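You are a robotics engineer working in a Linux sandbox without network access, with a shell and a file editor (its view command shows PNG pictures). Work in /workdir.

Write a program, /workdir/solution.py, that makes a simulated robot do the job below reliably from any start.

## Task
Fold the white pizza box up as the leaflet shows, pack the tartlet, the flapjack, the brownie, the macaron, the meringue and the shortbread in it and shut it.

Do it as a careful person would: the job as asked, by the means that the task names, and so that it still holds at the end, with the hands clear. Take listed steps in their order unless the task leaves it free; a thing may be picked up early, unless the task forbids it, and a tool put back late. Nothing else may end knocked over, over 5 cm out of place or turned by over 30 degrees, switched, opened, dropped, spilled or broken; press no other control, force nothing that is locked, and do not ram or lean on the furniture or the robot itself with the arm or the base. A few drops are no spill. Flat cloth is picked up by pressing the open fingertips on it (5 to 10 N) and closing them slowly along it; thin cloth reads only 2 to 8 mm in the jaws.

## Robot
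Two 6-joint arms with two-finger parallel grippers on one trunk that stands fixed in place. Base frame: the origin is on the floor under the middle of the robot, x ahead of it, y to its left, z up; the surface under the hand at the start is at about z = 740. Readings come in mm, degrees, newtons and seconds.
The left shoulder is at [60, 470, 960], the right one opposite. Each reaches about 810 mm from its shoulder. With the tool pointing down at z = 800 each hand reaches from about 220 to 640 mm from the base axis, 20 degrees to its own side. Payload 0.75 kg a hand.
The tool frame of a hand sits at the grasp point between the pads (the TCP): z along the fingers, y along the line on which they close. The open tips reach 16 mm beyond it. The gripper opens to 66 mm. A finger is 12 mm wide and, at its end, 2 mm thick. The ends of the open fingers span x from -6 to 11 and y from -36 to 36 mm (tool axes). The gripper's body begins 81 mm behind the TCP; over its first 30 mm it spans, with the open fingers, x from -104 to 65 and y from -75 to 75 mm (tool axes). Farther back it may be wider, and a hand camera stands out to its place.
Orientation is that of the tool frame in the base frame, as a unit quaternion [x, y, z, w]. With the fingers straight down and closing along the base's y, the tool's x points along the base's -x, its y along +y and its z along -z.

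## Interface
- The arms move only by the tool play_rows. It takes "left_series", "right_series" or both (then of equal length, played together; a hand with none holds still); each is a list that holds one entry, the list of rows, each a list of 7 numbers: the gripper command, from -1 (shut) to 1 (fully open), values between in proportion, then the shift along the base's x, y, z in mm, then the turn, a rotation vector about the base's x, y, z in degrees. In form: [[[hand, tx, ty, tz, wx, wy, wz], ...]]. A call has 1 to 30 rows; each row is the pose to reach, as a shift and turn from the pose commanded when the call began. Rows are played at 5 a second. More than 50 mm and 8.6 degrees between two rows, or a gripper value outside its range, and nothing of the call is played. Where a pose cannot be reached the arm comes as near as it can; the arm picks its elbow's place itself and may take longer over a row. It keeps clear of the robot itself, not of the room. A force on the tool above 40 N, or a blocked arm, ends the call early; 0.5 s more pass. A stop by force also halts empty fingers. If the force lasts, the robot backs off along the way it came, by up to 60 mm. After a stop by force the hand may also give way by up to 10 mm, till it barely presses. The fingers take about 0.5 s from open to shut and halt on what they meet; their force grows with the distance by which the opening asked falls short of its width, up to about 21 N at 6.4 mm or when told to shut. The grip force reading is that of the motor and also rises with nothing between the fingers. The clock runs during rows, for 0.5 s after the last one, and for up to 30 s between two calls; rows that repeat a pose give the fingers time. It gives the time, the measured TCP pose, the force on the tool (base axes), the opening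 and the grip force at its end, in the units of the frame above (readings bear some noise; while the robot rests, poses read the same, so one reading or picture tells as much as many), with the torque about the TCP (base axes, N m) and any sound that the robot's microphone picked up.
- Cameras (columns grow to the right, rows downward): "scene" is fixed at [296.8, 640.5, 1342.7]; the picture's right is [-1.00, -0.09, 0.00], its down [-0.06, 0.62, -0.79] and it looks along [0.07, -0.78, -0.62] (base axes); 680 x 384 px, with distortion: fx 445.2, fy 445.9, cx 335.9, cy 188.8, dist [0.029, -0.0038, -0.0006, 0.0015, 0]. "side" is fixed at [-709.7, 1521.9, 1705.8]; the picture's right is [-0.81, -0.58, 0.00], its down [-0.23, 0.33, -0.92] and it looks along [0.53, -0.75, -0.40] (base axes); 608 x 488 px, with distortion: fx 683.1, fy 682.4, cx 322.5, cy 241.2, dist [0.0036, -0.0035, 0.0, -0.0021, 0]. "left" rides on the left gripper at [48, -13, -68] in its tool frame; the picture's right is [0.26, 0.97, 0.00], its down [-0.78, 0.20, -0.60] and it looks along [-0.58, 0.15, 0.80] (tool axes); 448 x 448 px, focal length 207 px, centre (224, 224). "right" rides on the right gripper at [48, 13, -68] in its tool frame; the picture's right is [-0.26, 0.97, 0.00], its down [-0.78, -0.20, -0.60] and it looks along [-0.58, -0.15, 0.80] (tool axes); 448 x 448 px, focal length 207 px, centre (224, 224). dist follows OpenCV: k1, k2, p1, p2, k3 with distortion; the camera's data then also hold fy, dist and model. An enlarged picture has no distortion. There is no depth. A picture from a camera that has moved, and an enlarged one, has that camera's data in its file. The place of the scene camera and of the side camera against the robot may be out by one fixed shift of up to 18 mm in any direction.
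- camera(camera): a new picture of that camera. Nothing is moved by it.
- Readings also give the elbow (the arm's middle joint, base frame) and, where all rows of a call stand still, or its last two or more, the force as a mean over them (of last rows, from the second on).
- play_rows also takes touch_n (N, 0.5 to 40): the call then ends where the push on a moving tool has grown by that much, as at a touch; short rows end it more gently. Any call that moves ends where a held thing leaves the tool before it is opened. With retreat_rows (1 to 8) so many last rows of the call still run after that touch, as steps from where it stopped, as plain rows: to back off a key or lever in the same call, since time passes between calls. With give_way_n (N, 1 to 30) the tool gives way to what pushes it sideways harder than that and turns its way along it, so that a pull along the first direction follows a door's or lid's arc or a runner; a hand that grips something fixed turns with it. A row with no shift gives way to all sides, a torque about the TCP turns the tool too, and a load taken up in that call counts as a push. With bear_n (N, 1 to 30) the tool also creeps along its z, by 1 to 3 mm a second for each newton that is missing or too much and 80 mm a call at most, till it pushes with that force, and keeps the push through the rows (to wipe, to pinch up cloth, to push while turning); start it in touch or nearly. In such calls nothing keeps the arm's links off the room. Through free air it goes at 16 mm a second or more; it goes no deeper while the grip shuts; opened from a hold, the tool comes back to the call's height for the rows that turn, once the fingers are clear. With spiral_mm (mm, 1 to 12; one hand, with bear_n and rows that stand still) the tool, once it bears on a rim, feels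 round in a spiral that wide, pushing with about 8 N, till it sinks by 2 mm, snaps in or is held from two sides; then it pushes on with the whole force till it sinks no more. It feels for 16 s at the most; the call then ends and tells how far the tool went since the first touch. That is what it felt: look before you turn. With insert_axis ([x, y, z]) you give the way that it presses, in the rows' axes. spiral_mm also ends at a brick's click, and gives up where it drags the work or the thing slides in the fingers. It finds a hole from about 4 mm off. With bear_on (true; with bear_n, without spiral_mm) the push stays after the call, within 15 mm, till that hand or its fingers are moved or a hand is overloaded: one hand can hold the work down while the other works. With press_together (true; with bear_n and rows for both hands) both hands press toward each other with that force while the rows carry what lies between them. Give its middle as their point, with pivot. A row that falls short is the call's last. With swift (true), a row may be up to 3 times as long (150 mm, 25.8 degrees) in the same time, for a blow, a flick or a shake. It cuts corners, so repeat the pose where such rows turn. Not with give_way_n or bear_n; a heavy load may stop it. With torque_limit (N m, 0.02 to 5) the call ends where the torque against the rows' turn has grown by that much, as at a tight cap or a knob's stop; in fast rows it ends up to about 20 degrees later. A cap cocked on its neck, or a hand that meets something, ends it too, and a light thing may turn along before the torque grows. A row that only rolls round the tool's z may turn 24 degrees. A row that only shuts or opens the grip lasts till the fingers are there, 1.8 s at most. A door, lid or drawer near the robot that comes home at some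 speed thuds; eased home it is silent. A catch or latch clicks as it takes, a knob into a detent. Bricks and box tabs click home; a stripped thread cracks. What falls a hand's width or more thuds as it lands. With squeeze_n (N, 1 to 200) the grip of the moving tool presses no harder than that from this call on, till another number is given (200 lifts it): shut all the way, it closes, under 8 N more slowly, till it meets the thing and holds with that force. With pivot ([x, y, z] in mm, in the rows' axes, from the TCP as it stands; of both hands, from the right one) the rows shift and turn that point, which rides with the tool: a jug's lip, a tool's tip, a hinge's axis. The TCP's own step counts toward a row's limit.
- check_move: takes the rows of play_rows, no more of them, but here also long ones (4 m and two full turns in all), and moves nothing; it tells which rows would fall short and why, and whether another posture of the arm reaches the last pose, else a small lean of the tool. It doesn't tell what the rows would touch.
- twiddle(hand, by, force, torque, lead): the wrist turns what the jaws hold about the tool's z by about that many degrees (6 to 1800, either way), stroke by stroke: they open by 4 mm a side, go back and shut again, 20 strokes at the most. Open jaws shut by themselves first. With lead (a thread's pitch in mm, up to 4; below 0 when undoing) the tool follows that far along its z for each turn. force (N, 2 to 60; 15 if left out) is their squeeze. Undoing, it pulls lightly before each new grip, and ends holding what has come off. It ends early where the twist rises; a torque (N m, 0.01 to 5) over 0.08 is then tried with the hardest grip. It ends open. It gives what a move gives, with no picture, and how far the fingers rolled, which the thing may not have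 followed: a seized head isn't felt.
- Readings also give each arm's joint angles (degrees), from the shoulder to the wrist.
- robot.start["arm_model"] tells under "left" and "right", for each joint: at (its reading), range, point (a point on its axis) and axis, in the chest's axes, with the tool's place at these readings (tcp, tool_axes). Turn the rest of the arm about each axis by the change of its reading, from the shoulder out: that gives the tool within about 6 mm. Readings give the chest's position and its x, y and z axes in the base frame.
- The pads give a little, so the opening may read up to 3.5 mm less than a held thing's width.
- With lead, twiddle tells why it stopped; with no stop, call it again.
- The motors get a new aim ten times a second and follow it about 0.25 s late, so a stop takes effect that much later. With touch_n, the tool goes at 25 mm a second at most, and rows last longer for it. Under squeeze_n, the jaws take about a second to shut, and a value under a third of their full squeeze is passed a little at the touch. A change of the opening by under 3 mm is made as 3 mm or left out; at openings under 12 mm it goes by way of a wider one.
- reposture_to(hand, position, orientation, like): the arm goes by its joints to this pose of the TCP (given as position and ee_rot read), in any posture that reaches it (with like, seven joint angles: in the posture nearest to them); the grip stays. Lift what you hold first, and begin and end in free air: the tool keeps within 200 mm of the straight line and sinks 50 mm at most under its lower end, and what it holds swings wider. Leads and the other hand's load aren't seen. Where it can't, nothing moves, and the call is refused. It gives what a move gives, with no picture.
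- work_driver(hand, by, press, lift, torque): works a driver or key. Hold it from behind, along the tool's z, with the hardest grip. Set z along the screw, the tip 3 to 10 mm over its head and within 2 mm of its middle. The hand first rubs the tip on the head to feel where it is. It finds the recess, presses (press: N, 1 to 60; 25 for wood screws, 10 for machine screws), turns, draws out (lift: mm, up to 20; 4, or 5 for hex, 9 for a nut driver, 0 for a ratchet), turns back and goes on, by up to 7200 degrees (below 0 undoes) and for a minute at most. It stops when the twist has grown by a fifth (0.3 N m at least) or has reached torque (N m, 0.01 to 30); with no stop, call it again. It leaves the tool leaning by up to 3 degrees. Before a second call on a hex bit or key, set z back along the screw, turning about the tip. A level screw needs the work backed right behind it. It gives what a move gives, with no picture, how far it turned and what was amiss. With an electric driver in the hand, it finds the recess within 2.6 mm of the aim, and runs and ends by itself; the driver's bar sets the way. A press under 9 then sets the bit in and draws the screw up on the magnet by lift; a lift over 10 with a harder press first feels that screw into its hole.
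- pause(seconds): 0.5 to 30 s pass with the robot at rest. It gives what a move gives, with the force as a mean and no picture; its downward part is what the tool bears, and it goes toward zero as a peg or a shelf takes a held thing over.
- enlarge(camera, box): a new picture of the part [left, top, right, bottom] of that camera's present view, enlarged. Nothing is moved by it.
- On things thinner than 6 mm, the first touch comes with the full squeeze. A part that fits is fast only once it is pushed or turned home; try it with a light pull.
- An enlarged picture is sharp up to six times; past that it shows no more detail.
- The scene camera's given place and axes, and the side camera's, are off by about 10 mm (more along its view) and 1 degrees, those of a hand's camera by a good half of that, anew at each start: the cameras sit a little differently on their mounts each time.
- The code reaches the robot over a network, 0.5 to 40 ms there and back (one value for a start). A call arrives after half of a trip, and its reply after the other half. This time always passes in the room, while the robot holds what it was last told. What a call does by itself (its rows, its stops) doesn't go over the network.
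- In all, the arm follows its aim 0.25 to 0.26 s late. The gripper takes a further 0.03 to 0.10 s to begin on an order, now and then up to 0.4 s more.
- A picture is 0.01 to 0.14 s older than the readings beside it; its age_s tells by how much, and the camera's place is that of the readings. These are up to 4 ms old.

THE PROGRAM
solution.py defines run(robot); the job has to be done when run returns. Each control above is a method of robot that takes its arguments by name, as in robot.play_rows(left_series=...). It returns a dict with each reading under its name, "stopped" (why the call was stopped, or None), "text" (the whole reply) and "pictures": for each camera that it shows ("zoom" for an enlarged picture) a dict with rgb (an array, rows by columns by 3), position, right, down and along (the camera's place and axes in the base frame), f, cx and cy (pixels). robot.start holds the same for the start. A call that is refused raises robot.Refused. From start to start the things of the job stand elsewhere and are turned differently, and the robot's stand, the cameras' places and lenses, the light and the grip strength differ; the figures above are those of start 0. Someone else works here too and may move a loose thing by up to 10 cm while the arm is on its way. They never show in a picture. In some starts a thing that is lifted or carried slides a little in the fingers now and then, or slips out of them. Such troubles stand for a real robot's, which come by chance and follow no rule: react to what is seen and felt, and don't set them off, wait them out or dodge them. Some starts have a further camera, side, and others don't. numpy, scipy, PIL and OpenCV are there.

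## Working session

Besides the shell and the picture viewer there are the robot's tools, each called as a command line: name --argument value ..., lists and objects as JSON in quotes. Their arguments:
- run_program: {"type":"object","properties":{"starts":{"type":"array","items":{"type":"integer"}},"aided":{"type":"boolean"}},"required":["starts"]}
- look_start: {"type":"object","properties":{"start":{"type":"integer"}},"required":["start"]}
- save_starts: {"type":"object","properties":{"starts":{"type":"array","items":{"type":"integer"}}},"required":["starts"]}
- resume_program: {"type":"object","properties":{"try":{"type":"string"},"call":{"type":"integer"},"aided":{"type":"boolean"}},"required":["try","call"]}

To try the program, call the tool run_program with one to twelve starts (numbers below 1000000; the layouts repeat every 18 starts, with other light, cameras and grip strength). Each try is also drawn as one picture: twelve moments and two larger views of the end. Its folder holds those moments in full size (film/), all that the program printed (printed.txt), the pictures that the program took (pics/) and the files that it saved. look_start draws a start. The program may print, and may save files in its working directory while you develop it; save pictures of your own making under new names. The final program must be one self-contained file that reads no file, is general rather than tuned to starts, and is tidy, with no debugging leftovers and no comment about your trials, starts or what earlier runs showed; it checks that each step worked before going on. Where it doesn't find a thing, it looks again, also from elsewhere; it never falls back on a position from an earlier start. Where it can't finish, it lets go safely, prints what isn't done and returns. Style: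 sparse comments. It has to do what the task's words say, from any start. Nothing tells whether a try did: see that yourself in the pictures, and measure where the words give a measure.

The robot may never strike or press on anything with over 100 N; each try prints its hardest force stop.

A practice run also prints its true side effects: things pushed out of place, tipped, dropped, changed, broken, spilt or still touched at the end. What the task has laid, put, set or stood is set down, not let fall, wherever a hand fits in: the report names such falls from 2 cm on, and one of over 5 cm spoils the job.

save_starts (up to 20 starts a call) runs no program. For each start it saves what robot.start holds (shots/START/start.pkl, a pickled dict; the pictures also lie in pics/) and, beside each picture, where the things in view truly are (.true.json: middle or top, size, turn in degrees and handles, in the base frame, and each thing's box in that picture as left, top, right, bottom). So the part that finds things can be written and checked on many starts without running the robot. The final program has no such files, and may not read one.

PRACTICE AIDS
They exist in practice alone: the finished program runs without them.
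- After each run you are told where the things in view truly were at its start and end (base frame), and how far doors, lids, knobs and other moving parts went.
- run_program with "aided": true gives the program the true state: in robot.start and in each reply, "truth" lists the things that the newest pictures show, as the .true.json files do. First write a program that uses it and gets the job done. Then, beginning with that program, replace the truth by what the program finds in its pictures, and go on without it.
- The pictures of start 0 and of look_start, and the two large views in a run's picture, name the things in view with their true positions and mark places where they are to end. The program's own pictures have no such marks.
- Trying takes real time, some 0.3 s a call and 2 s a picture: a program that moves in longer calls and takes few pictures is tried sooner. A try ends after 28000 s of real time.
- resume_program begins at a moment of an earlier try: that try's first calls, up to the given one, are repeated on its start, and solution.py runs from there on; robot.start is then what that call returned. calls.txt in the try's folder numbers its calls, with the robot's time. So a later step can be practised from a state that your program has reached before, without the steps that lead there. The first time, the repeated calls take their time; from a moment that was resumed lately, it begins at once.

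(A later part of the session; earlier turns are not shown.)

View /workdir/v/last107.png

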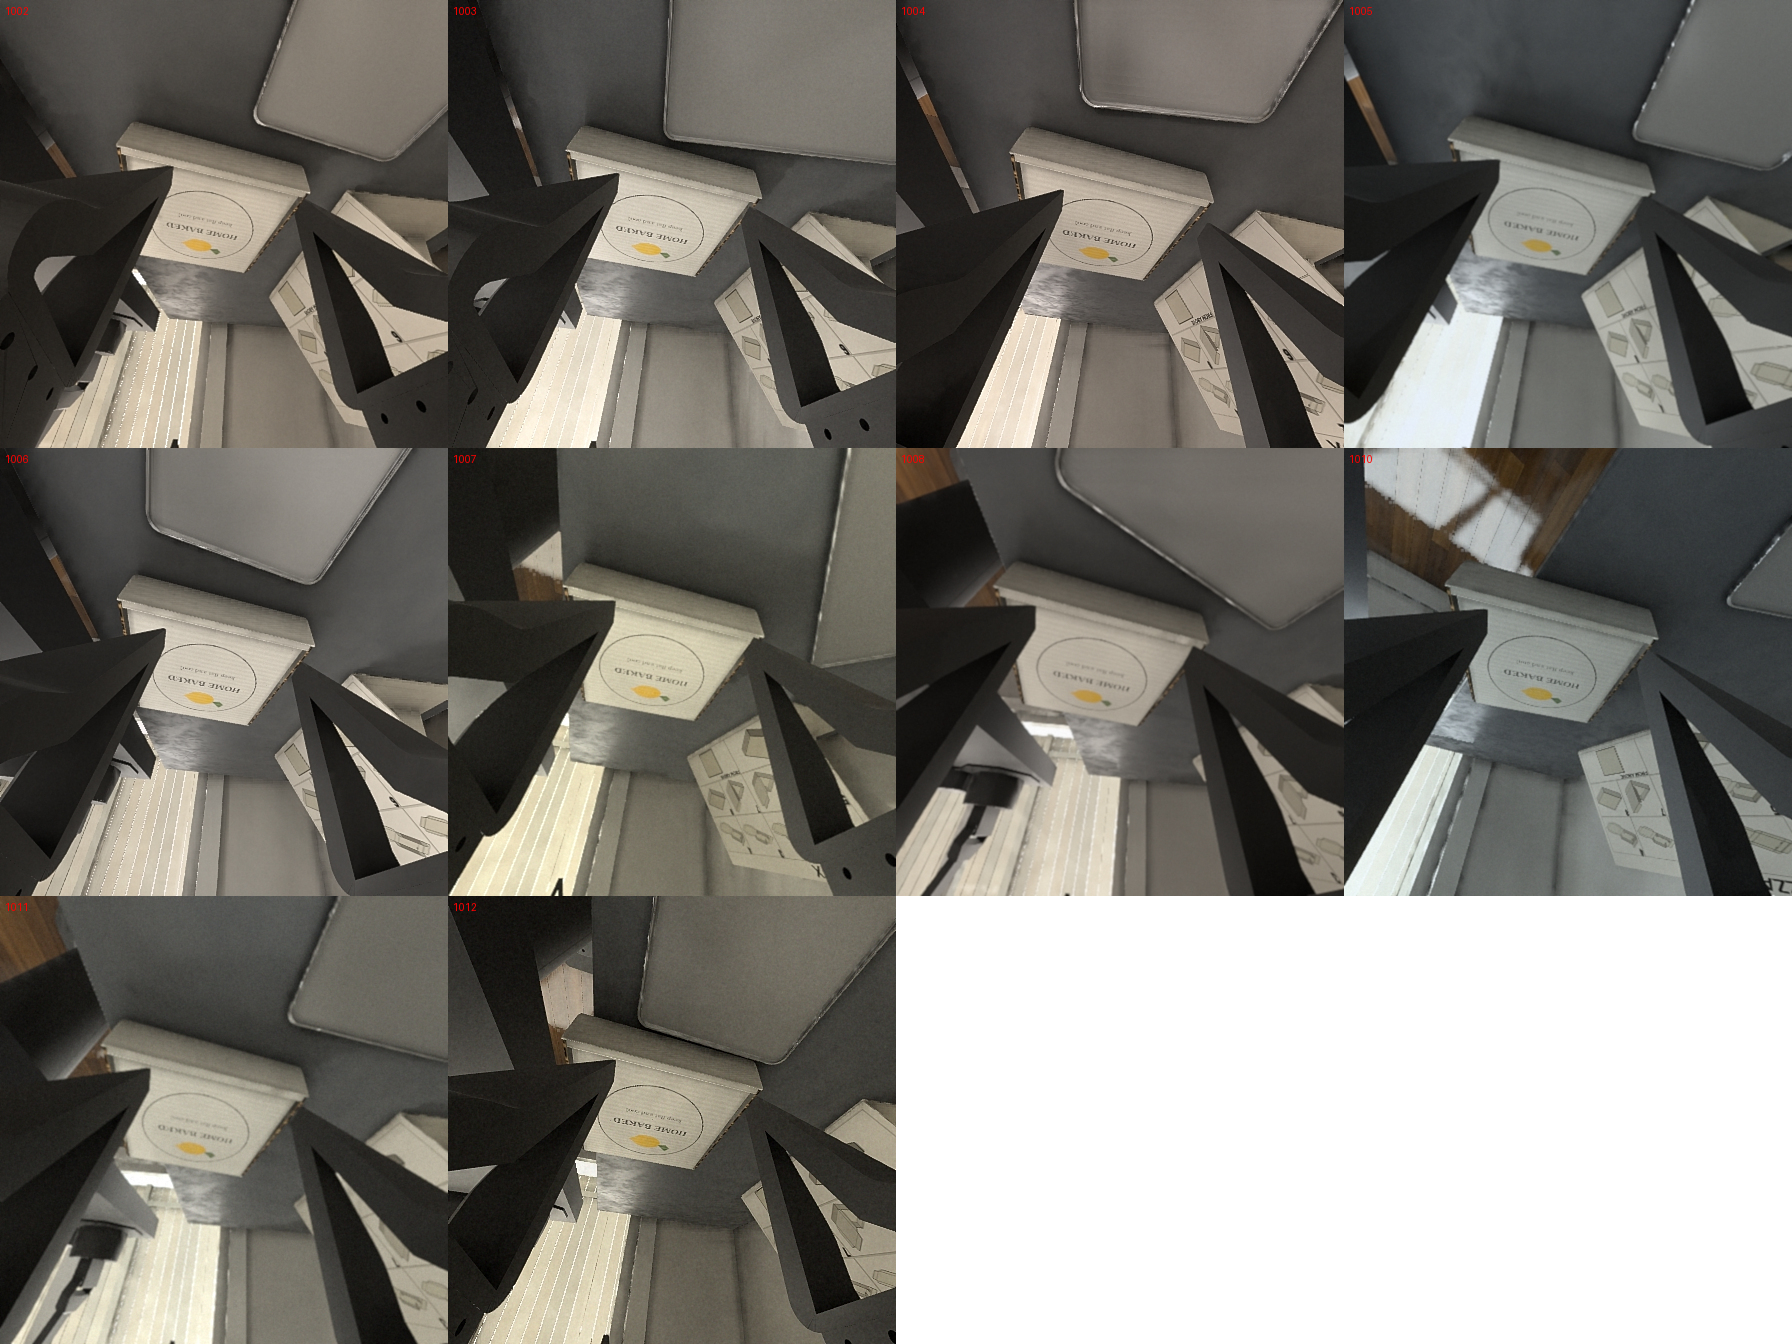

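View /workdir/v/f1001.png

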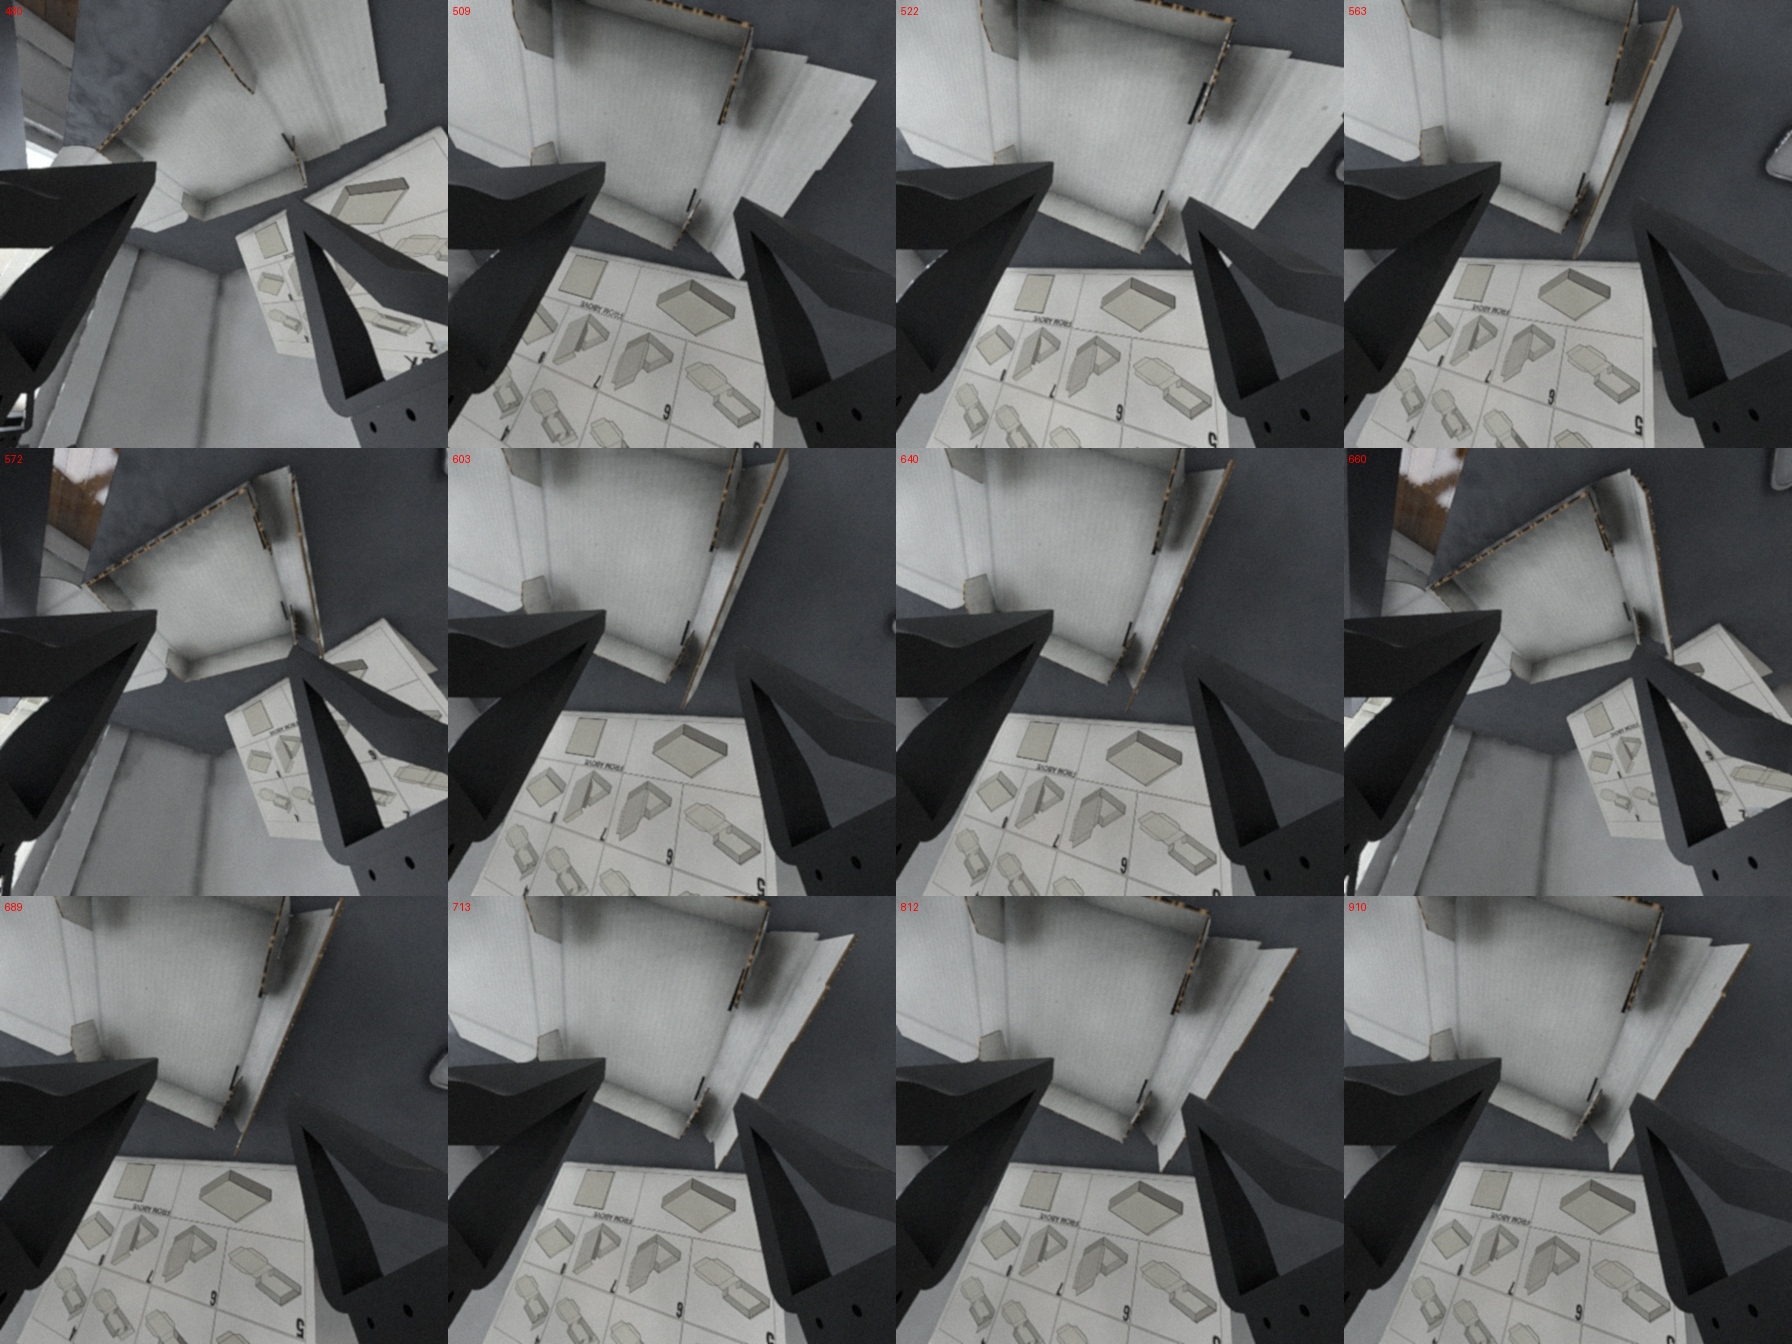

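```bash
cd /workdir; cmp solution.py runs/107_start1012/solution.py && echo "same file as was run"
```

```text
same file as was run
```

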